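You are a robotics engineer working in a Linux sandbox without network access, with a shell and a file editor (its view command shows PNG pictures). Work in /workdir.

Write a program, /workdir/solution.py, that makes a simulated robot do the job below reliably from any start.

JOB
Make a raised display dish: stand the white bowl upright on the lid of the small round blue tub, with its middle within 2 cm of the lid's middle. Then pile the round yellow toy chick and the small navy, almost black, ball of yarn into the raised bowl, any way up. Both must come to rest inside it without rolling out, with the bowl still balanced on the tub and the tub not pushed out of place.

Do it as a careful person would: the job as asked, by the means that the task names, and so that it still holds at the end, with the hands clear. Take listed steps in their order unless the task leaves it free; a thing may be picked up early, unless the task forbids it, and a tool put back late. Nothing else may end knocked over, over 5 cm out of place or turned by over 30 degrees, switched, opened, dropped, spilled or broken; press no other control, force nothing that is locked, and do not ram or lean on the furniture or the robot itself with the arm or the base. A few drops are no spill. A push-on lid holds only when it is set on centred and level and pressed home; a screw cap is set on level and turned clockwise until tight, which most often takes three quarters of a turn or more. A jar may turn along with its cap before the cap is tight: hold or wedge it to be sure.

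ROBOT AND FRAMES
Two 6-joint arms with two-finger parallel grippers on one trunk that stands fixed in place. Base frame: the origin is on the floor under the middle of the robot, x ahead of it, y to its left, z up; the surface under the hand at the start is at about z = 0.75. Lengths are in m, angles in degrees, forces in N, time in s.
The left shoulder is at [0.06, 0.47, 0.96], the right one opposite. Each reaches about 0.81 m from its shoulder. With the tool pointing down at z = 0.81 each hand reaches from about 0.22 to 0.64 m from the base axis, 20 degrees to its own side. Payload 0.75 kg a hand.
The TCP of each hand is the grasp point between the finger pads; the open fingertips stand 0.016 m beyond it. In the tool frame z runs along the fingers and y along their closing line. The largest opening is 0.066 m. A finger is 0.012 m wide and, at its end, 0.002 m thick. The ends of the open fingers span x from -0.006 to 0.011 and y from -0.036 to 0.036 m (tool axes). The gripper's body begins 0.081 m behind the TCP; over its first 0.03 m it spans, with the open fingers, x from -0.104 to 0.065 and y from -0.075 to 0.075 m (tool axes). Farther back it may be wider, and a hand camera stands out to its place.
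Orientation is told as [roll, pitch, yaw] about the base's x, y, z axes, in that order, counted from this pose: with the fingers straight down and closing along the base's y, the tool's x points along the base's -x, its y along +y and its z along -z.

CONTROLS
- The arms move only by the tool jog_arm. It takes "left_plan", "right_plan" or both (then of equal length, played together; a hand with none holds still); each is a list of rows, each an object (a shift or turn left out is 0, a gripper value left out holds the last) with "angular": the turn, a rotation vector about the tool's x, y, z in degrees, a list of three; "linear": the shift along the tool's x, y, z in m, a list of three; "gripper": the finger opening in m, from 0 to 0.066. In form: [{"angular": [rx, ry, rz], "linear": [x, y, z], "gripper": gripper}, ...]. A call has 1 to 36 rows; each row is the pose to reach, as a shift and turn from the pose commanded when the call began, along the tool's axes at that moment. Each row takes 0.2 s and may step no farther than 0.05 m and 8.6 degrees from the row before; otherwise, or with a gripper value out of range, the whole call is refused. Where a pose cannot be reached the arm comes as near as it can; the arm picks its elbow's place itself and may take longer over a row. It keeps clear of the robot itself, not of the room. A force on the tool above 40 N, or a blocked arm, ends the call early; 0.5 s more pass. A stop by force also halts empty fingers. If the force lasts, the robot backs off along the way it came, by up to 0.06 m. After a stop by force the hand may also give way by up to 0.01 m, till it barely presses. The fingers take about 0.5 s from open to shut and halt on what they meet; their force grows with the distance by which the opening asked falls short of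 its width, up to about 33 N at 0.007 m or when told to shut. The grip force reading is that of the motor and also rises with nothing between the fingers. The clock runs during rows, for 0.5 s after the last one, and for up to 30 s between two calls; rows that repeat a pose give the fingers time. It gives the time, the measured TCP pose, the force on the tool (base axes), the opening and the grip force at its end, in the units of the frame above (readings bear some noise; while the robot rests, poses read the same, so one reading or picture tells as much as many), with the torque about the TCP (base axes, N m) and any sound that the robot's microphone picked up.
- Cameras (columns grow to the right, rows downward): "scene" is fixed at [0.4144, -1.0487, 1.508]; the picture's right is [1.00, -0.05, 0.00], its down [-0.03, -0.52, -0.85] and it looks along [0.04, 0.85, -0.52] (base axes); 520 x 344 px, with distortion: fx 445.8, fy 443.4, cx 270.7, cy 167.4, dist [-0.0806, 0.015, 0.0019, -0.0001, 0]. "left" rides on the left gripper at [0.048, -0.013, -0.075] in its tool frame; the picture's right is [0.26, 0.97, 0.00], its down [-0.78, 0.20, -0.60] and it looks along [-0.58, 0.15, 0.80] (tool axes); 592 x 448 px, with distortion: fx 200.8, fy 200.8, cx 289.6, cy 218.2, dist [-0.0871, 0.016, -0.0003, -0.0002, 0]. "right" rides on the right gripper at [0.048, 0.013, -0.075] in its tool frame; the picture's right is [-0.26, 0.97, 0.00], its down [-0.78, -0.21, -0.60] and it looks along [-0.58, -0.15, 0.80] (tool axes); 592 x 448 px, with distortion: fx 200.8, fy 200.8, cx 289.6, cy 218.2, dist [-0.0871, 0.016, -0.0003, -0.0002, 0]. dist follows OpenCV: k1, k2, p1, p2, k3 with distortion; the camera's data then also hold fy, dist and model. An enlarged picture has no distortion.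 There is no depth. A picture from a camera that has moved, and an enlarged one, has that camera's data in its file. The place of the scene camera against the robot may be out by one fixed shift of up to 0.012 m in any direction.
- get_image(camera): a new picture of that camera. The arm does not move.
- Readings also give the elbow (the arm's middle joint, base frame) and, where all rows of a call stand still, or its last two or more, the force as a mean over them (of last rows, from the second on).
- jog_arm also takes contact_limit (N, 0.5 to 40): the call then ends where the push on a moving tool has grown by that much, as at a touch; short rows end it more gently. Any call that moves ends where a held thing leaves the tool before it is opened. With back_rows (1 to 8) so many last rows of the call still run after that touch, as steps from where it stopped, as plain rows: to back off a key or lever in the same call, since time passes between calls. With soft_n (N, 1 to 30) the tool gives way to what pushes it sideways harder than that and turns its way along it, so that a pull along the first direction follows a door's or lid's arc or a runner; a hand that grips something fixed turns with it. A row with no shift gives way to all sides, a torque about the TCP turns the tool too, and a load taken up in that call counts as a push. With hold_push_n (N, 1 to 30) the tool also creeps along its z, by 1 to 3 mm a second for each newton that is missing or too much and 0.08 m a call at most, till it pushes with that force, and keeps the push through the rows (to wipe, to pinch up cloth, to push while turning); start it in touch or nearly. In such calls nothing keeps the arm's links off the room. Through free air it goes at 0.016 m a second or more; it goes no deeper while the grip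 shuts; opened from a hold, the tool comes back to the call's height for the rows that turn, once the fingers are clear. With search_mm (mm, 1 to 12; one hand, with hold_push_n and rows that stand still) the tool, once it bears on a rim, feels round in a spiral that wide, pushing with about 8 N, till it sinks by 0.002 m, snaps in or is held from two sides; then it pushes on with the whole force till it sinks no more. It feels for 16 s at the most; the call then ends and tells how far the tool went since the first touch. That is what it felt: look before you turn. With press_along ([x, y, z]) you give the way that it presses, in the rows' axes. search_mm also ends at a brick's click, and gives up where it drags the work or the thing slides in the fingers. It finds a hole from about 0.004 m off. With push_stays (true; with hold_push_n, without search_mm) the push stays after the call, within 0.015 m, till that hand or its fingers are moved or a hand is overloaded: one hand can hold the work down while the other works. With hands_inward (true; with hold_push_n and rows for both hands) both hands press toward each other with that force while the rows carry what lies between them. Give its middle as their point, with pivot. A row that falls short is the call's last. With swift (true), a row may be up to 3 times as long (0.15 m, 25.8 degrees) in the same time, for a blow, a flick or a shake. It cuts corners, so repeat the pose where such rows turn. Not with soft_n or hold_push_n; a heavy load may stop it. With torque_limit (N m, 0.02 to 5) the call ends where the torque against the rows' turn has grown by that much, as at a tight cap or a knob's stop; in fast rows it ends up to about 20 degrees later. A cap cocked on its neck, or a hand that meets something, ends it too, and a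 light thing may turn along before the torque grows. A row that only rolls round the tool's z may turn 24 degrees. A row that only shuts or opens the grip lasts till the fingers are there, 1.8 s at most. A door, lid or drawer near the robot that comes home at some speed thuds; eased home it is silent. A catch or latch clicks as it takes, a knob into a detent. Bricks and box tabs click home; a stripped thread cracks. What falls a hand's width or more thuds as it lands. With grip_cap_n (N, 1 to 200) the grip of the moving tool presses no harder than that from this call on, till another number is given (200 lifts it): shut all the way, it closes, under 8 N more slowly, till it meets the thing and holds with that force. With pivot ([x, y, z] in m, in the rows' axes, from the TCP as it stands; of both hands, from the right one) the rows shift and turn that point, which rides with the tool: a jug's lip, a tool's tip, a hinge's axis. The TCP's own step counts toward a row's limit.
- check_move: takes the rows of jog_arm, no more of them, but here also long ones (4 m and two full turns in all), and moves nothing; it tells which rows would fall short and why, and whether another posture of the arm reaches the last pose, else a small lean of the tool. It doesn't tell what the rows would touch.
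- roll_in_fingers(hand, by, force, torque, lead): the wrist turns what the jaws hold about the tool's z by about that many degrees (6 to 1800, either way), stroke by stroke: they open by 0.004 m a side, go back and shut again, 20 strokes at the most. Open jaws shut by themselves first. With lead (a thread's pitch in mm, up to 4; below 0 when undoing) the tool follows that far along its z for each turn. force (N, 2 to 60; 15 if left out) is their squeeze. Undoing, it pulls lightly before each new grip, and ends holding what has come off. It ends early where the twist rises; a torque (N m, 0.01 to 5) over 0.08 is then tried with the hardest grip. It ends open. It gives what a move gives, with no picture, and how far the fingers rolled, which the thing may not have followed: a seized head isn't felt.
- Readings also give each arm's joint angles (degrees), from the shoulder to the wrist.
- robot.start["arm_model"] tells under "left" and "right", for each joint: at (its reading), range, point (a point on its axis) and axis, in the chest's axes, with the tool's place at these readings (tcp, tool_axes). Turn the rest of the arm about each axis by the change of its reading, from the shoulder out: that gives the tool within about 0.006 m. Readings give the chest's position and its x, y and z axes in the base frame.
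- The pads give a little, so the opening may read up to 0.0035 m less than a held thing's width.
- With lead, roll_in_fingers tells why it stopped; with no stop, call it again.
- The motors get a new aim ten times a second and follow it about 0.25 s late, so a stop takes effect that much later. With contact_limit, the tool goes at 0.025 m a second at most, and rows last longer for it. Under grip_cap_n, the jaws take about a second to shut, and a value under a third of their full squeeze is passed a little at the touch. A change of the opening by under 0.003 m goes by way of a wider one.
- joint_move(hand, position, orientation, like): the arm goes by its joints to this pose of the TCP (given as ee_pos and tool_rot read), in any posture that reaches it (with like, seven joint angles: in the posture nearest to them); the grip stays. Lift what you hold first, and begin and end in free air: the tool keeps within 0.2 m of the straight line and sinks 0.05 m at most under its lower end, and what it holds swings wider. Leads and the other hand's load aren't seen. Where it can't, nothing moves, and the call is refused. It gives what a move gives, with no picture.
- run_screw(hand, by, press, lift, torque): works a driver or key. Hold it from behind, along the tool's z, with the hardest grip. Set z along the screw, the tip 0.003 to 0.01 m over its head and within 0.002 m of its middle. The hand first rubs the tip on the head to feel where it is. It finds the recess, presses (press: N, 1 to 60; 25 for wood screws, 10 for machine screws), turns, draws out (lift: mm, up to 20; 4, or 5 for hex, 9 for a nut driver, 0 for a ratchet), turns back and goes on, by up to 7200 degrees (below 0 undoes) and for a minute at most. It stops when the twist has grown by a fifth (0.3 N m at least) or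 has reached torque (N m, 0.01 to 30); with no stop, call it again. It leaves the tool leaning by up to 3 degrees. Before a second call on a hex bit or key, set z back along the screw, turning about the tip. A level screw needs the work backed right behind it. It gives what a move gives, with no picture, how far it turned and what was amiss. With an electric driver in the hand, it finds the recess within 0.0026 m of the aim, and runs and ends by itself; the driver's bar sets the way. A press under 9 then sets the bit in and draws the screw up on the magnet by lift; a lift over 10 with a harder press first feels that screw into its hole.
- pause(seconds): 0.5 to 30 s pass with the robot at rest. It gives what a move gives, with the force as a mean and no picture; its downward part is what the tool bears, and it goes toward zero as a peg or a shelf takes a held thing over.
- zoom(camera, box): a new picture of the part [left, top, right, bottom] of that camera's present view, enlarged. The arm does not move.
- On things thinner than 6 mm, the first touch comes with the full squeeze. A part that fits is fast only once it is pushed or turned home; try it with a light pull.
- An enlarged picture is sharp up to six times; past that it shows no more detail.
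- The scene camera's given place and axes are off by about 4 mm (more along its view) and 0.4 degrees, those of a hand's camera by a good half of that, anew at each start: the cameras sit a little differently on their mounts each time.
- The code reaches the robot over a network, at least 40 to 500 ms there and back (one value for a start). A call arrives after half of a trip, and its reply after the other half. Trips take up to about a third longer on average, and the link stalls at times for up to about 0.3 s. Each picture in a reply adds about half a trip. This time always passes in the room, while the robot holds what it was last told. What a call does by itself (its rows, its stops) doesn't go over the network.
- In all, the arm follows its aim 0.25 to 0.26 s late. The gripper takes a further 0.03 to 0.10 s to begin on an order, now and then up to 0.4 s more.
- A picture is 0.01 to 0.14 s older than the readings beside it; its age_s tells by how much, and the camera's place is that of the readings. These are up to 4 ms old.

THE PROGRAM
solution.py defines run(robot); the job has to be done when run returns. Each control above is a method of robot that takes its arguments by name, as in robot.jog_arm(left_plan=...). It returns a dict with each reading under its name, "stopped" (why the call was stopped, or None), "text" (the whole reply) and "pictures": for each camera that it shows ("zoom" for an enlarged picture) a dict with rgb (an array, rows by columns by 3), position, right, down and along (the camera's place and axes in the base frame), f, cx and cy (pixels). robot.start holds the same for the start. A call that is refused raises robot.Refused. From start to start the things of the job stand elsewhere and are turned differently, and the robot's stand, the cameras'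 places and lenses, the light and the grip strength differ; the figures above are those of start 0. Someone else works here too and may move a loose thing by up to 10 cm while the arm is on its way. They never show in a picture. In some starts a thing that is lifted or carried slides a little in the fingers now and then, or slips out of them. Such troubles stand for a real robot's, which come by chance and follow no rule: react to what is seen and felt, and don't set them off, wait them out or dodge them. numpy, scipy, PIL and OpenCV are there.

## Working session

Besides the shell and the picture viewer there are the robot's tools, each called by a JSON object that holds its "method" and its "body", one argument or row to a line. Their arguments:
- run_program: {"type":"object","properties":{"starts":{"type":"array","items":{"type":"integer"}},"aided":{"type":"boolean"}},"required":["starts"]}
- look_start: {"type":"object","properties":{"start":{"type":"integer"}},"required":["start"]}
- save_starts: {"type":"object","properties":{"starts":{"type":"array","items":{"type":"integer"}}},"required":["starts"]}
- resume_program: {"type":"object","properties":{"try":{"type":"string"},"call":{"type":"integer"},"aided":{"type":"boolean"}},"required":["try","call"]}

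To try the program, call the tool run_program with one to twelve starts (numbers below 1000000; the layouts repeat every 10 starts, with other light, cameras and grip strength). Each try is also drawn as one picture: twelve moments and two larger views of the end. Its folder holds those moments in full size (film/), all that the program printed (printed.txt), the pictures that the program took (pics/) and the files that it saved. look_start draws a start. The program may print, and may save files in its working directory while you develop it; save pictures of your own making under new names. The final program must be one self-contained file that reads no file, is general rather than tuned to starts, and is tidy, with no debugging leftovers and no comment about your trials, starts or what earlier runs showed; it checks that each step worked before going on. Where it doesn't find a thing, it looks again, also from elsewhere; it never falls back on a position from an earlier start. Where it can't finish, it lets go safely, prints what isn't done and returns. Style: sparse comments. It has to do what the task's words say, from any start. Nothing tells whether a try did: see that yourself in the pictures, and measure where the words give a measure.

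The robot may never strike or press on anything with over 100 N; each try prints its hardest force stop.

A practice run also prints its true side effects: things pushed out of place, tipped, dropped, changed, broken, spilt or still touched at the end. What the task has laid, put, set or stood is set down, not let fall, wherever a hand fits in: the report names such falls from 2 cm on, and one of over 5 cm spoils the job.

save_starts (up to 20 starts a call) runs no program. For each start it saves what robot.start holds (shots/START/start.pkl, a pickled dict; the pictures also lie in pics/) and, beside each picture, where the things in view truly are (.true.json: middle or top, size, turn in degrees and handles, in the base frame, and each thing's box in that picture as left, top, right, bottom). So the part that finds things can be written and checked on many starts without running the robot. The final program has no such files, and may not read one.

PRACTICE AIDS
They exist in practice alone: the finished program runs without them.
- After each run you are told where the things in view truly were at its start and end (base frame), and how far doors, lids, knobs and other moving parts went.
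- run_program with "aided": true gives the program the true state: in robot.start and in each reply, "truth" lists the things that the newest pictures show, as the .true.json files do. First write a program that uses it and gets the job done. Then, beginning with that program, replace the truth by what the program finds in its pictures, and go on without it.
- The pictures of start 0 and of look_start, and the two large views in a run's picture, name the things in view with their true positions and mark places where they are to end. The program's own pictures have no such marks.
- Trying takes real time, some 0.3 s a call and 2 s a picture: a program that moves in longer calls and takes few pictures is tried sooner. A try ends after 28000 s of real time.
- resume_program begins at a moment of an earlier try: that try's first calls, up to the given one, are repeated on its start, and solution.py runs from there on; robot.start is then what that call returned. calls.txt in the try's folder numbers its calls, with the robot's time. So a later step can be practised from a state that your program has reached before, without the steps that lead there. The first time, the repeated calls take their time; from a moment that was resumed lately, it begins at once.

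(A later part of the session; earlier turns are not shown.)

```bash
cd /workdir; mkdir -p my; python3 -c "
import pickle,json,numpy as np,cv2
ims=[]
for i in range(20):
    s=pickle.load(open(f'shots/{i}/start.pkl','rb'))
    t=json.load(open(f'shots/{i}/pics/000_scene.true.json'))
    p=s['pictures']['scene']
    print(i,p['position'],p['along'],p['f'],p['rgb'].shape,s['left_ee_pos'],s['right_ee_pos'])
    ims.append(p['rgb'])
    print('    ',t)
" | cut -c1-1200
```

```text
0 [ 0.4144 -1.0487  1.508 ] [ 0.0444  0.8505 -0.5241] 445.8 (344, 520, 3) [0.3454, 0.0794, 0.9891] [0.3438, -0.2383, 1.0438]
     {'time_s': 0.0, 'things': [{'name': 'white bowl', 'centre': [0.53, -0.232, 0.781], 'size': [0.17, 0.166, 0.061], 'yaw': 18.0, 'tilt': 0, 'foot_top_z': [0.75, 0.811], 'box': [265, 215, 336, 270]}, {'name': 'blue tub lid', 'centre': [0.557, 0.015, 0.814], 'size': [0.086, 0.086, 0.008], 'yaw': -146.0, 'tilt': 0, 'foot_top_z': [0.81, 0.818], 'box': [286, 171, 316, 189]}, {'name': 'yellow toy chick', 'centre': [0.579, 0.126, 0.774], 'size': [0.04, 0.042, 0.049], 'yaw': -124.0, 'tilt': 0, 'foot_top_z': [0.75, 0.799], 'box': [297, 163, 310, 173]}, {'name': 'navy yarn ball', 'centre': [0.441, 0.164, 0.772], 'size': [0.05, 0.05, 0.046], 'yaw': -75.0, 'tilt': 45, 'foot_top_z': [0.732, 0.811], 'box': [251, 159, 267, 174]}, {'name': 'blue tub', 'centre': [0.557, 0.015, 0.78], 'size': [0.082, 0.08, 0.06], 'yaw': -146.0, 'tilt': 0, 'foot_top_z': [0.75, 0.81], 'box': [287, 183, 315, 206]}, {'name': 'purple toy tulip', 'centre': [0.69, -0.108, 0.767], 'size': [0.11, 0.034, 0.034], 'yaw': -86.0, 'tilt': 65, 'foot_top_z': [0.742, 0.792], 'box': [344, 204, 357, 233]}]}
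1 [ 0.5185 -0.5278  1.5484] [-0.2419  0.5476 -0.801 ] 340.5 (344, 520, 3) [0.2725, 0.0993, 1.0782] [0.276, -0.0896, 1.0578]
     {'time_s': 0.0, 'things': [{'name': 'white bowl', 'centre': [0.445, -0.206, 0.781], 'size': [0.17, 0.166, 0.061], 'yaw': -8.0, 'tilt': 0, 'foot_top_z': [0.75, 0.811], 'box': [262, 215, 335, 283]}, {'name': 'blue tub lid', 'centre': [0.356, 0.105, 0.814], 'size': [0.086, 0.086, 0.008], 'yaw': 53.0, 'tilt': 0, 'foot_top_z': [0.81, 0.818], 'box': [294, 131, 324, 155]}, {'name': 'yellow toy chick', 'centre': [0.43, 0.227, 0.774], 'size': [0.04, 0.042, 0.049], 'yaw': -94.0, 'tilt': 0, 'foot_top_z': [0.75, 0.799], 'box': [335, 124, 351, 142]}, {'name': 'navy yarn ball', 'centre': [0.298, 0.273, 0.772], 'size': [0.05, 0.05, 0.046], 'yaw': 99.0, 'tilt': 45, 'foot_top_z': [0.732, 0.811], 'box': [302, 103, 317, 118]}, {'name': 'blue tub', 'centre': [0.356, 0.105, 0.78], 'size': [0.082, 0.08, 0.06], 'yaw': 53.0, 'tilt': 0, 'foot_top_z': [0.75, 0.81], 'box': [294, 147, 323, 166]}]}
2 [0.3296 0.7399 1.7289] [ 0.1541 -0.6952 -0.7021] 445.8 (344, 520, 3) [0.285, 0.0563, 1.0573] [0.3448, -0.2368, 1.043]
     {'time_s': 0.0, 'things': [{'name': 'white bowl', 'centre': [0.55, -0.274, 0.781], 'size': [0.17, 0.166, 0.061], 'yaw': -178.0, 'tilt': 0, 'foot_top_z': [0.75, 0.811], 'box': [243, 128, 298, 170]}, {'name': 'blue tub lid', 'centre': [0.583, 0.005, 0.814], 'size': [0.086, 0.086, 0.008], 'yaw': -21.0, 'tilt': 0, 'foot_top_z': [0.81, 0.818], 'box': [220, 197, 252, 222]}, {'name': 'yellow toy chick', 'centre': [0.64, 0.189, 0.774], 'size': [0.04, 0.042, 0.049], 'yaw': 16.0, 'tilt': 0, 'foot_top_z': [0.75, 0.799], 'box': [186, 260, 204, 282]}, {'name': 'navy yarn ball', 'centre': [0.456, 0.065, 0.772], 'size': [0.05, 0.05, 0.046], 'yaw': -127.0, 'tilt': 45, 'foot_top_z':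 [0.732, 0.811], 'box': [268, 236, 286, 255]}, {'name': 'blue tub', 'centre': [0.583, 0.005, 0.78], 'size': [0.082, 0.08, 0.06], 'yaw': -21.0, 'tilt': 0, 'foot_top_z': [0.75, 0.81], 'box': [222, 215, 251, 235]}, {'name': 'top white drawer unit drawer', 'centre': [0.519, -0.22, 0.639], 'handles': [[0.272, -0.22, 0.654]], 'moves': 'slides', 'axis': [-1.0, 0.0, 0.0], 'now': 0.0, 'shut_open': [0.0, 0.475]}]}
3 [ 0.8547 -0.3202  1.4425] [-0.6069  0.4027 -0.6852] 410.1 (344, 520, 3) [0.3439, 0.0835, 1.0266] [0.3769, -0.1815, 1.0103]
     {'time_s': 0.0, 'things': [{'name': 'white bowl', 'centre': [0.353, -0.207, 0.781], 'size': [0.17, 0.166, 0.061], 'yaw': 81.0, 'tilt': 0, 'foot_top_z': [0.75, 0.811], 'box': [130, 200, 218, 275]}, {'name': 'blue tub lid', 'centre': [0.36, 0.005, 0.814], 'size': [0.086, 0.086, 0.008], 'yaw': -12.0, 'tilt': 0, 'foot_top_z': [0.81, 0.818], 'box': [247, 175, 287, 207]}, {'name': 'yellow toy chick', 'centre': [0.507, 0.243, 0.774], 'size': [0.04, 0.042, 0.049], 'yaw': -162.0, 'tilt': 0, 'foot_top_z': [0.75, 0.799], 'box': [381, 188, 404, 214]}, {'name': 'navy yarn ball', 'centre': [0.395, 0.156, 0.772], 'size': [0.05, 0.05, 0.046], 'yaw': -32.0, 'tilt': 45, 'foot_top_z': [0.732, 0.811], 'box': [320, 175, 342, 195]}, {'name': 'blue tub', 'centre': [0.36, 0.005, 0.78], 'size': [0.082, 0.08, 0.06], 'yaw': -12.0, 'tilt': 0, 'foot_top_z': [0.75, 0.81], 'box': [249, 198, 286, 222]}, {'name': 'purple toy tulip', 'centre': [0.69, -0.003, 0.767], 'size': [0.11, 0.034, 0.034], 'yaw': -86.0, 'tilt': 65, 'foot_top_z': [0.742, 0.792], 'box': [339, 304, 393, 340]}]}
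4 [0.8443 0.2686 1.5503] [-0.609  -0.2996 -0.7344] 419.5 (344, 520, 3) [0.3302, 0.1276, 1.0108] [0.3514, -0.2273, 1.0264]
     {'time_s': 0.0, 'things': [{'name': 'white bowl', 'centre': [0.394, -0.25, 0.781], 'size': [0.17, 0.166, 0.061], 'yaw': -110.0, 'tilt': 0, 'foot_top_z': [0.75, 0.811], 'box': [126, 154, 200, 215]}, {'name': 'blue tub lid', 'centre': [0.44, -0.013, 0.814], 'size': [0.086, 0.086, 0.008], 'yaw': -88.0, 'tilt': 0, 'foot_top_z': [0.81, 0.818], 'box': [221, 215, 263, 252]}, {'name': 'yellow toy chick', 'centre': [0.413, 0.316, 0.774], 'size': [0.04, 0.042, 0.049], 'yaw': 16.0, 'tilt': 0, 'foot_top_z': [0.75, 0.799], 'box': [384, 285, 408, 311]}, {'name': 'navy yarn ball', 'centre': [0.306, 0.229, 0.772], 'size': [0.05, 0.05, 0.046], 'yaw': 123.0, 'tilt': 45, 'foot_top_z': [0.732, 0.811], 'box': [360, 228, 382, 252]}, {'name': 'blue tub', 'centre': [0.44, -0.013, 0.78], 'size': [0.082, 0.08, 0.06], 'yaw': -88.0, 'tilt': 0, 'foot_top_z': [0.75, 0.81], 'box': [223, 240, 262, 265]}, {'name': 'purple toy tulip', 'centre': [0.541, 0.001, 0.767], 'size': [0.11, 0.034, 0.034], 'yaw': -86.0, 'tilt': 65, 'foot_top_z': [0.742, 0.792], 'box': [203, 271, 250, 304]}]}
5 [ 0.8264 -0.4989  1.4223] [-0.5548  0.5009 -0.6643] 426.7 (344, 520, 3) [0.3532, 0.0139, 0.9597] [0.4056, -0.3172, 1.0175]
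     {'time_s': 0.0, 'things': [{'name': 'white bowl', 'centre': [0.324, -0.327, 0.781], 'size': [0.17, 0.166, 0.061], 'yaw': 0.0, 'tilt': 0, 'foot_top_z': [0.75, 0.811], 'box': [112, 204, 205, 281]}, {'name': 'blue tub lid', 'centre': [0.562, -0.035, 0.814], 'size': [0.086, 0.086, 0.008], 'yaw': -107.0, 'tilt': 0, 'foot_top_z': [0.81, 0.818], 'box': [337, 210, 384, 248]}, {'name': 'yellow toy chick', 'centre': [0.572, 0.138, 0.774], 'size': [0.04, 0.042, 0.049], 'yaw': 74.0, 'tilt': 0, 'foot_top_z': [0.75, 0.799], 'box': [399, 190, 423, 216]}, {'name': 'navy yarn ball', 'centre': [0.334, 0.187, 0.772], 'size': [0.05, 0.05, 0.046], 'yaw': 145.0, 'tilt': 45, 'foot_top_z': [0.732, 0.811], 'box': [333, 131, 353, 151]}, {'name': 'blue tub', 'centre': [0.562, -0.035, 0.78], 'size': [0.082, 0.08, 0.06], 'yaw': -107.0, 'tilt': 0, 'foot_top_z': [0.75, 0.81], 'box': [336, 232, 380, 265]}, {'name': 'purple toy tulip', 'centre': [0.69, -0.062, 0.767], 'size': [0.11, 0.034, 0.034], 'yaw': -86.0, 'tilt': 65, 'foot_top_z': [0.742, 0.792], 'box': [378, 272, 424, 312]}]}
6 [ 0.4717 -0.6221  1.4898] [-0.0904  0.7001 -0.7083] 337.3 (344, 520, 3) [0.3384, 0.1054, 1.0299] [0.318, -0.1561, 1.0418]
     {'time_s': 0.0, 'things': [{'name': 'white bowl', 'centre': [0.498, -0.197, 0.781], 'size': [0.17, 0.166, 0.061], 'yaw': -144.0, 'tilt': 0, 'foot_top_z': [0.75, 0.811], 'box': [266, 217, 341, 284]}, {'name': 'blue tub lid', 'centre': [0.463, 0.009, 0.814], 'size': [0.086, 0.086, 0.008], 'yaw': -122.0, 'tilt': 0, 'foot_top_z': [0.81, 0.818], 'box': [279, 167, 311, 193]}, {'name': 'yellow toy chick', 'centre': [0.46, 0.306, 0.774], 'size': [0.04, 0.042, 0.049], 'yaw': 140.0, 'tilt': 0, 'foot_top_z': [0.75, 0.799], 'box': [292, 117, 307, 134]}, {'name': 'navy yarn ball', 'centre': [0.32, 0.057, 0.772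], 'size': [0.05, 0.05, 0.046], 'yaw': 42.0, 'tilt': 45, 'foot_top_z': [0.732, 0.811], 'box': [238, 165, 255, 182]}, {'name': 'blue tub', 'centre': [0.463, 0.009, 0.78], 'size': [0.082, 0.08, 0.06], 'yaw': -122.0, 'tilt': 0, 'foot_top_z': [0.75, 0.81], 'box': [280, 185, 310, 205]}, {'name': 'purple toy tulip', 'centre': [0.629, 0.001, 0.767], 'size': [0.11, 0.034, 0.034], 'yaw': -86.0, 'tilt': 65, 'foot_top_z': [0.742, 0.792], 'box': [346, 183, 359, 215]}]}
7 [ 0.9163 -0.9029  1.6619] [-0.4207  0.6227 -0.6597] 445.8 (344, 520, 3) [0.2877, -0.0303, 0.9591] [0.3548, -0.3631, 1.048]
     {'time_s': 0.0, 'things': [{'name': 'white bowl', 'centre': [0.44, -0.387, 0.781], 'size': [0.17, 0.166, 0.061], 'yaw': 175.0, 'tilt': 0, 'foot_top_z': [0.75, 0.811], 'box': [193, 220, 264, 280]}, {'name': 'blue tub lid', 'centre': [0.503, -0.122, 0.814], 'size': [0.086, 0.086, 0.008], 'yaw': -177.0, 'tilt': 0, 'foot_top_z': [0.81, 0.818], 'box': [291, 181, 323, 204]}, {'name': 'yellow toy chick', 'centre': [0.559, 0.116, 0.774], 'size': [0.04, 0.042, 0.049], 'yaw': -44.0, 'tilt': 0, 'foot_top_z': [0.75, 0.799], 'box': [352, 155, 368, 173]}, {'name': 'navy yarn ball', 'centre': [0.366, -0.05, 0.772], 'size': [0.05, 0.05, 0.046], 'yaw': 143.0, 'tilt': 45, 'foot_top_z': [0.732, 0.811], 'box': [271, 162, 287, 179]}, {'name': 'blue tub', 'centre': [0.503, -0.122, 0.78], 'size': [0.082, 0.08, 0.06], 'yaw': -177.0, 'tilt': 0, 'foot_top_z': [0.75, 0.81], 'box': [291, 195, 321, 218]}]}
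8 [0.8304 0.1362 1.59  ] [-0.622  -0.1961 -0.758 ] 445.8 (344, 520, 3) [0.2848, 0.0562, 1.0747] [0.3643, -0.205, 0.987]
     {'time_s': 0.0, 'things': [{'name': 'white bowl', 'centre': [0.393, -0.26, 0.781], 'size': [0.17, 0.166, 0.061], 'yaw': -141.0, 'tilt': 0, 'foot_top_z': [0.75, 0.811], 'box': [111, 186, 191, 256]}, {'name': 'blue tub lid', 'centre': [0.399, -0.046, 0.814], 'size': [0.086, 0.086, 0.008], 'yaw': -93.0, 'tilt': 0, 'foot_top_z': [0.81, 0.818], 'box': [223, 227, 266, 266]}, {'name': 'yellow toy chick', 'centre': [0.361, 0.272, 0.774], 'size': [0.04, 0.042, 0.049], 'yaw': -156.0, 'tilt': 0, 'foot_top_z': [0.75, 0.799], 'box': [387, 270, 414, 295]}, {'name': 'navy yarn ball', 'centre': [0.333, 0.119, 0.772], 'size': [0.05, 0.05, 0.046], 'yaw': -154.0, 'tilt': 45, 'foot_top_z': [0.732, 0.811], 'box': [319, 239, 343, 262]}, {'name': 'blue tub', 'centre': [0.399, -0.046, 0.78], 'size': [0.082, 0.08, 0.06], 'yaw': -93.0, 'tilt': 0, 'foot_top_z': [0.75, 0.81], 'box': [226, 253, 265, 278]}, {'name': 'purple toy tulip', 'centre': [0.545, -0.049, 0.767], 'size': [0.11, 0.034, 0.034], 'yaw': -86.0, 'tilt': 65, 'foot_top_z': [0.742, 0.792], 'box': [193, 308, 246, 336]}]}
9 [0.4036 0.559  1.3849] [-0.0602 -0.7948 -0.6038] 417.3 (344, 520, 3) [0.2855, 0.0526, 1.0506] [0.4072, -0.2716, 1.0421]
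     {'time_s': 0.0, 'things': [{'name': 'white bowl', 'centre': [0.538, -0.232, 0.781], 'size': [0.17, 0.166, 0.061], 'yaw': -14.0, 'tilt': 0, 'foot_top_z': [0.75, 0.811], 'box': [151, 141, 224, 194]}, {'name': 'blue tub lid', 'centre': [0.566, -0.049, 0.814], 'size': [0.086, 0.086, 0.008], 'yaw': 151.0, 'tilt': 0, 'foot_top_z': [0.81, 0.818], 'box': [144, 199, 188, 231]}, {'name': 'yellow toy chick', 'centre': [0.443, 0.114, 0.774], 'size': [0.04, 0.042, 0.049], 'yaw': -142.0, 'tilt': 0, 'foot_top_z': [0.75, 0.799], 'box': [216, 278, 244, 311]}, {'name': 'navy yarn ball', 'centre': [0.384, 0.055, 0.772], 'size': [0.05, 0.05, 0.046], 'yaw': -135.0, 'tilt': 45, 'foot_top_z': [0.732, 0.811], 'box': [248, 251, 274, 278]}, {'name': 'blue tub', 'centre': [0.566, -0.049, 0.78], 'size': [0.082, 0.08, 0.06], 'yaw': 151.0, 'tilt': 0, 'foot_top_z': [0.75, 0.81], 'box': [148, 218, 190, 250]}, {'name': 'top white drawer unit drawer', 'centre': [0.519, -0.17, 0.639], 'handles': [[0.272, -0.17, 0.654]], 'moves': 'slides', 'axis': [-1.0, 0.0, 0.0], 'now': 0.0, 'shut_open': [0.0, 0.475]}]}
10 [ 0.7618 -0.6621  1.352 ] [-0.3893  0.6875 -0.613 ] 374.0 (344, 520, 3) [0.3308, 0.1275, 1.0547] [0.3678, -0.1993, 1.0409]
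     {'time_s': 0.0, 'things': [{'name': 'white bowl', 'centre': [0.53, -0.232, 0.781], 'size': [0.17, 0.166, 0.061], 'yaw': 18.0, 'tilt': 0, 'foot_top_z': [0.75, 0.811], 'box': [228, 209, 318, 283]}, {'name': 'blue tub lid', 'centre': [0.557, 0.015, 0.814], 'size': [0.086, 0.086, 0.008], 'yaw': -146.0, 'tilt': 0, 'foot_top_z': [0.81, 0.818], 'box': [317, 160, 354, 186]}, {'name': 'yellow toy chick', 'centre': [0.579, 0.126, 0.774], 'size': [0.04, 0.042, 0.049], 'yaw': -124.0, 'tilt': 0, 'foot_top_z': [0.75, 0.799], 'box': [349, 155, 366, 177]}, {'name': 'navy yarn ball', 'centre': [0.441, 0.164, 0.772], 'size': [0.05, 0.05, 0.046], 'yaw': -75.0, 'tilt': 45, 'foot_top_z': [0.732, 0.811], 'box': [305, 135, 324, 152]}, {'name': 'blue tub', 'centre': [0.557, 0.015, 0.78], 'size': [0.082, 0.08, 0.06], 'yaw': -146.0, 'tilt': 0, 'foot_top_z': [0.75, 0.81], 'box': [316, 176, 352, 204]}, {'name': 'purple toy tulip', 'centre': [0.69, -0.108, 0.767], 'size': [0.11, 0.034, 0.034], 'yaw': -86.0, 'tilt': 65, 'foot_top_z': [0.742, 0.792], 'box': [356, 224, 383, 262]}]}
11 [ 0.7871 -0.487   1.425 ] [-0.5239  0.5111 -0.6813] 361.5 (344, 520, 3) [0.3247, 0.142, 1.0057] [0.3295, -0.13, 0.9886]
     {'time_s': 0.0, 'things': [{'name': 'white bowl', 'centre': [0.445, -0.206, 0.781], 'size': [0.17, 0.166, 0.061], 'yaw': -8.0, 'tilt': 0, 'foot_top_z': [0.75, 0.811], 'box': [208, 212, 292, 285]}, {'name': 'blue tub lid', 'centre': [0.356, 0.105, 0.814], 'size': [0.086, 0.086, 0.008], 'yaw': 53.0, 'tilt': 0, 'foot_top_z': [0.81, 0.818], 'box': [299, 142, 332, 166]}, {'name': 'yellow toy chick', 'centre': [0.43, 0.227, 0.774], 'size': [0.04, 0.042, 0.049], 'yaw': -94.0, 'tilt': 0, 'foot_top_z': [0.75, 0.799], 'box': [354, 149, 372, 169]}, {'name': 'navy yarn ball', 'centre': [0.298, 0.273, 0.772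], 'size': [0.05, 0.05, 0.046], 'yaw': 99.0, 'tilt': 45, 'foot_top_z': [0.732, 0.811], 'box': [328, 122, 345, 138]}, {'name': 'blue tub', 'centre': [0.356, 0.105, 0.78], 'size': [0.082, 0.08, 0.06], 'yaw': 53.0, 'tilt': 0, 'foot_top_z': [0.75, 0.81], 'box': [299, 158, 331, 181]}, {'name': 'purple toy tulip', 'centre': [0.64, 0.06, 0.767], 'size': [0.11, 0.034, 0.034], 'yaw': -86.0, 'tilt': 65, 'foot_top_z': [0.742, 0.792], 'box': [379, 220, 413, 251]}, {'name': 'trolley castor', 'centre': [0.557, 0.383, 0.778], 'moves': 'turns', 'axis': [0.0, 0.0, 1.0], 'pivot': [0.561, 0.383, 0.75], 'no
12 [ 0.6698 -0.7121  1.3586] [-0.2595  0.7516 -0.6064] 361.4 (344, 520, 3) [0.3444, 0.0848, 1.017] [0.3445, -0.2374, 1.0877]
     {'time_s': 0.0, 'things': [{'name': 'white bowl', 'centre': [0.55, -0.274, 0.781], 'size': [0.17, 0.166, 0.061], 'yaw': -178.0, 'tilt': 0, 'foot_top_z': [0.75, 0.811], 'box': [244, 218, 331, 292]}, {'name': 'blue tub lid', 'centre': [0.583, 0.005, 0.814], 'size': [0.086, 0.086, 0.008], 'yaw': -21.0, 'tilt': 0, 'foot_top_z': [0.81, 0.818], 'box': [316, 159, 351, 181]}, {'name': 'yellow toy chick', 'centre': [0.64, 0.189, 0.774], 'size': [0.04, 0.042, 0.049], 'yaw': 16.0, 'tilt': 0, 'foot_top_z': [0.75, 0.799], 'box': [355, 139, 372, 158]}, {'name': 'navy yarn ball', 'centre': [0.456, 0.065, 0.772], 'size': [0.05, 0.05, 0.046], 'yaw': -127.0, 'tilt': 45, 'foot_top_z': [0.732, 0.811], 'box': [282, 151, 299, 168]}, {'name': 'blue tub', 'centre': [0.583, 0.005, 0.78], 'size': [0.082, 0.08, 0.06], 'yaw': -21.0, 'tilt': 0, 'foot_top_z': [0.75, 0.81], 'box': [315, 173, 349, 198]}]}
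13 [ 0.8306 -0.3798  1.4281] [-0.5774  0.4568 -0.6767] 406.2 (344, 520, 3) [0.326, 0.1382, 1.0439] [0.353, -0.2244, 1.0356]
     {'time_s': 0.0, 'things': [{'name': 'white bowl', 'centre': [0.353, -0.207, 0.781], 'size': [0.17, 0.166, 0.061], 'yaw': 81.0, 'tilt': 0, 'foot_top_z': [0.75, 0.811], 'box': [143, 201, 232, 277]}, {'name': 'blue tub lid', 'centre': [0.36, 0.005, 0.814], 'size': [0.086, 0.086, 0.008], 'yaw': -12.0, 'tilt': 0, 'foot_top_z': [0.81, 0.818], 'box': [256, 172, 296, 202]}, {'name': 'yellow toy chick', 'centre': [0.507, 0.243, 0.774], 'size': [0.04, 0.042, 0.049], 'yaw': -162.0, 'tilt': 0, 'foot_top_z': [0.75, 0.799], 'box': [387, 178, 409, 203]}, {'name': 'navy yarn ball', 'centre': [0.395, 0.156, 0.772], 'size': [0.05, 0.05, 0.046], 'yaw': -32.0, 'tilt': 45, 'foot_top_z': [0.732, 0.811], 'box': [325, 168, 347, 188]}, {'name': 'blue tub', 'centre': [0.36, 0.005, 0.78], 'size': [0.082, 0.08, 0.06], 'yaw': -12.0, 'tilt': 0, 'foot_top_z': [0.75, 0.81], 'box': [258, 193, 295, 219]}]}
14 [ 0.7089 -0.6423  1.352 ] [-0.4706  0.6594 -0.5863] 353.1 (344, 520, 3) [0.3434, 0.0871, 1.0284] [0.371, -0.1937, 1.0353]
     {'time_s': 0.0, 'things': [{'name': 'white bowl', 'centre': [0.394, -0.25, 0.781], 'size': [0.17, 0.166, 0.061], 'yaw': -110.0, 'tilt': 0, 'foot_top_z': [0.75, 0.811], 'box': [212, 213, 295, 281]}, {'name': 'blue tub lid', 'centre': [0.44, -0.013, 0.814], 'size': [0.086, 0.086, 0.008], 'yaw': -88.0, 'tilt': 0, 'foot_top_z': [0.81, 0.818], 'box': [310, 177, 346, 202]}, {'name': 'yellow toy chick', 'centre': [0.413, 0.316, 0.774], 'size': [0.04, 0.042, 0.049], 'yaw': 16.0, 'tilt': 0, 'foot_top_z': [0.75, 0.799], 'box': [360, 136, 375, 152]}, {'name': 'navy yarn ball', 'centre': [0.306, 0.229, 0.772], 'size': [0.05, 0.05, 0.046], 'yaw': 123.0, 'tilt':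 45, 'foot_top_z': [0.732, 0.811], 'box': [317, 137, 333, 152]}, {'name': 'blue tub', 'centre': [0.44, -0.013, 0.78], 'size': [0.082, 0.08, 0.06], 'yaw': -88.0, 'tilt': 0, 'foot_top_z': [0.75, 0.81], 'box': [309, 192, 343, 219]}, {'name': 'purple toy tulip', 'centre': [0.541, 0.001, 0.767], 'size': [0.11, 0.034, 0.034], 'yaw': -86.0, 'tilt': 65, 'foot_top_z': [0.742, 0.792], 'box': [351, 201, 377, 230]}]}
15 [0.7729 0.2111 1.5373] [-0.4984 -0.3596 -0.7888] 323.6 (344, 520, 3) [0.3524, 0.0353, 0.995] [0.4254, -0.4146, 1.0299]
     {'time_s': 0.0, 'things': [{'name': 'white bowl', 'centre': [0.324, -0.327, 0.781], 'size': [0.17, 0.166, 0.061], 'yaw': 0.0, 'tilt': 0, 'foot_top_z': [0.75, 0.811], 'box': [187, 119, 242, 164]}, {'name': 'blue tub lid', 'centre': [0.562, -0.035, 0.814], 'size': [0.086, 0.086, 0.008], 'yaw': -107.0, 'tilt': 0, 'foot_top_z': [0.81, 0.818], 'box': [221, 231, 257, 266]}, {'name': 'yellow toy chick', 'centre': [0.572, 0.138, 0.774], 'size': [0.04, 0.042, 0.049], 'yaw': 74.0, 'tilt': 0, 'foot_top_z': [0.75, 0.799], 'box': [286, 290, 307, 313]}, {'name': 'navy yarn ball', 'centre': [0.334, 0.187, 0.772], 'size': [0.05, 0.05, 0.046], 'yaw': 145.0, 'tilt': 45, 'foot_top_z': [0.732, 0.811], 'box': [353, 225, 372, 245]}, {'name': 'blue tub', 'centre': [0.562, -0.035, 0.78], 'size': [0.082, 0.08, 0.06], 'yaw': -107.0, 'tilt': 0, 'foot_top_z': [0.75, 0.81], 'box': [225, 252, 257, 274]}, {'name': 'purple toy tulip', 'centre': [0.69, -0.062, 0.767], 'size': [0.11, 0.034, 0.034], 'yaw': -86.0, 'tilt': 65, 'foot_top_z': [0.742, 0.792], 'box': [183, 274, 217, 309]}, {'name': 'slate grey hand towel', 'centre': [0.666, -0.673, 0.816], 'corners': [[0.839, -0.815, 0.753], [0.855, -0.632, 0.84], [0
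16 [ 0.8524 -0.3485  1.5593] [-0.4423  0.4229 -0.7909] 319.1 (344, 520, 3) [0.2788, 0.0816, 1.0614] [0.3917, -0.2501, 1.0585]
     {'time_s': 0.0, 'things': [{'name': 'white bowl', 'centre': [0.498, -0.197, 0.781], 'size': [0.17, 0.166, 0.061], 'yaw': -144.0, 'tilt': 0, 'foot_top_z': [0.75, 0.811], 'box': [185, 204, 251, 265]}, {'name': 'blue tub lid', 'centre': [0.463, 0.009, 0.814], 'size': [0.086, 0.086, 0.008], 'yaw': -123.0, 'tilt': 0, 'foot_top_z': [0.81, 0.818], 'box': [253, 167, 282, 192]}, {'name': 'yellow toy chick', 'centre': [0.46, 0.306, 0.774], 'size': [0.04, 0.042, 0.049], 'yaw': 140.0, 'tilt': 0, 'foot_top_z': [0.75, 0.799], 'box': [324, 130, 338, 144]}, {'name': 'navy yarn ball', 'centre': [0.32, 0.057, 0.772], 'size': [0.05, 0.05, 0.046], 'yaw': 42.0, 'tilt': 45, 'foot_top_z': [0.732, 0.811], 'box': [241, 145, 254, 160]}, {'name': 'blue tub', 'centre': [0.463, 0.009, 0.78], 'size': [0.082, 0.08, 0.06], 'yaw': -123.0, 'tilt': 0, 'foot_top_z': [0.75, 0.81], 'box': [253, 185, 282, 202]}, {'name': 'top white drawer unit drawer', 'centre': [0.469, -0.12, 0.639], 'handles': [[0.222, -0.12, 0.654]], 'moves': 'slides', 'axis': [-1.0, 0.0, 0.0], 'now': 0.0, 'shut_open': [0.0, 0.475]}]}
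17 [0.7247 0.3443 1.5201] [-0.4174 -0.5074 -0.7539] 366.4 (344, 520, 3) [0.2902, -0.0048, 1.0415] [0.2938, -0.3577, 0.9861]
     {'time_s': 0.0, 'things': [{'name': 'white bowl', 'centre': [0.44, -0.387, 0.781], 'size': [0.17, 0.166, 0.061], 'yaw': 175.0, 'tilt': 0, 'foot_top_z': [0.75, 0.811], 'box': [154, 113, 214, 160]}, {'name': 'blue tub lid', 'centre': [0.503, -0.122, 0.814], 'size': [0.086, 0.086, 0.008], 'yaw': -177.0, 'tilt': 0, 'foot_top_z': [0.81, 0.818], 'box': [199, 188, 235, 219]}, {'name': 'yellow toy chick', 'centre': [0.559, 0.116, 0.774], 'size': [0.04, 0.042, 0.049], 'yaw': -44.0, 'tilt': 0, 'foot_top_z': [0.75, 0.799], 'box': [250, 287, 272, 313]}, {'name': 'navy yarn ball', 'centre': [0.366, -0.05, 0.772], 'size': [0.05, 0.05, 0.046], 'yaw': 143.0, 'tilt': 45, 'foot_top_z': [0.732, 0.811], 'box': [272, 192, 289, 212]}, {'name': 'blue tub', 'centre': [0.503, -0.122, 0.78], 'size': [0.082, 0.08, 0.06], 'yaw': -177.0, 'tilt': 0, 'foot_top_z': [0.75, 0.81], 'box': [202, 206, 236, 230]}]}
18 [0.5495 1.3271 1.7378] [-0.1757 -0.8319 -0.5264] 445.8 (344, 520, 3) [0.2777, 0.0844, 1.0636] [0.4411, -0.3631, 1.0582]
     {'time_s': 0.0, 'things': [{'name': 'white bowl', 'centre': [0.393, -0.26, 0.781], 'size': [0.17, 0.166, 0.061], 'yaw': -141.0, 'tilt': 0, 'foot_top_z': [0.75, 0.811], 'box': [206, 146, 248, 174]}, {'name': 'blue tub lid', 'centre': [0.399, -0.046, 0.814], 'size': [0.086, 0.086, 0.008], 'yaw': -93.0, 'tilt': 0, 'foot_top_z': [0.81, 0.818], 'box': [221, 177, 244, 191]}, {'name': 'yellow toy chick', 'centre': [0.361, 0.272, 0.774], 'size': [0.04, 0.042, 0.049], 'yaw': -156.0, 'tilt': 0, 'foot_top_z': [0.75, 0.799], 'box': [251, 240, 267, 258]}, {'name': 'navy yarn ball', 'centre': [0.333, 0.119, 0.772], 'size': [0.05, 0.05, 0.046], 'yaw': -154.0,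 'tilt': 45, 'foot_top_z': [0.732, 0.811], 'box': [252, 210, 266, 225]}, {'name': 'blue tub', 'centre': [0.399, -0.046, 0.78], 'size': [0.082, 0.08, 0.06], 'yaw': -93.0, 'tilt': 0, 'foot_top_z': [0.75, 0.81], 'box': [222, 187, 244, 203]}, {'name': 'slate grey hand towel', 'centre': [0.616, -0.623, 0.816], 'corners': [[0.789, -0.765, 0.753], [0.805, -0.582, 0.84], [0.418, -0.596, 0.735], [0.541, -0.816, 0.821]], 'top_z': 0.888, 'own_corners': [[0.77, -0.579, 0.837], [0.418, -0.596, 0.735], [0.459, -0.737, 0.819], [0.789, -0.765, 0.753]], 
19 [ 0.6524 -0.6995  1.3861] [-0.2782  0.7249 -0.6302] 369.2 (344, 520, 3) [0.3431, 0.0876, 1.029] [0.3821, -0.2588, 0.9987]
     {'time_s': 0.0, 'things': [{'name': 'white bowl', 'centre': [0.538, -0.232, 0.781], 'size': [0.17, 0.166, 0.061], 'yaw': -14.0, 'tilt': 0, 'foot_top_z': [0.75, 0.811], 'box': [260, 213, 346, 285]}, {'name': 'blue tub lid', 'centre': [0.566, -0.049, 0.814], 'size': [0.086, 0.086, 0.008], 'yaw': 151.0, 'tilt': 0, 'foot_top_z': [0.81, 0.818], 'box': [319, 175, 356, 203]}, {'name': 'yellow toy chick', 'centre': [0.443, 0.114, 0.774], 'size': [0.04, 0.042, 0.049], 'yaw': -142.0, 'tilt': 0, 'foot_top_z': [0.75, 0.799], 'box': [298, 144, 315, 163]}, {'name': 'navy yarn ball', 'centre': [0.384, 0.055, 0.772], 'size': [0.05, 0.05, 0.046], 'yaw': -135.0, 'tilt': 45, 'foot_top_z': [0.732, 0.811], 'box': [271, 152, 288, 168]}, {'name': 'blue tub', 'centre': [0.566, -0.049, 0.78], 'size': [0.082, 0.08, 0.06], 'yaw': 151.0, 'tilt': 0, 'foot_top_z': [0.75, 0.81], 'box': [319, 191, 355, 219]}, {'name': 'purple toy tulip', 'centre': [0.685, -0.049, 0.767], 'size': [0.11, 0.034, 0.034], 'yaw': -86.0, 'tilt': 65, 'foot_top_z': [0.742, 0.792], 'box': [376, 198, 394, 233]}]}
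```

```bash
cd /workdir; cat > my/mont.py <<'E'
import numpy as np,cv2
def mont(ims,cols,path,scale=1,labels=None):
    h=max(i.shape[0] for i in ims);w=max(i.shape[1] for i in ims)
    rows=(len(ims)+cols-1)//cols
    M=np.zeros((rows*h,cols*w,3),np.uint8)
    for k,i in enumerate(ims):
        if i.ndim==2:i=np.dstack([i]*3)
        r,c=divmod(k,cols);M[r*h:r*h+i.shape[0],c*w:c*w+i.shape[1]]=i
        if labels: cv2.putText(M,str(labels[k]),(c*w+4,r*h+16),0,.55,(255,255,0),1)
    if scale!=1:M=cv2.resize(M,None,fx=scale,fy=scale,interpolation=cv2.INTER_AREA if scale<1 else cv2.INTER_CUBIC)
    cv2.imwrite(path,M[...,::-1])
E
python3 -c "
import sys;sys.path.insert(0,'my')
from mont import *
import pickle
S=[pickle.load(open(f'shots/{i}/start.pkl','rb')) for i in range(20)]
mont([s['pictures']['scene']['rgb'] for s in S[:12]],3,'my/a.png',1,list(range(12)))
mont([s['pictures']['scene']['rgb'] for s in S[12:]],3,'my/b.png',1,list(range(12,20)))
"
```

```text
(no output)
```

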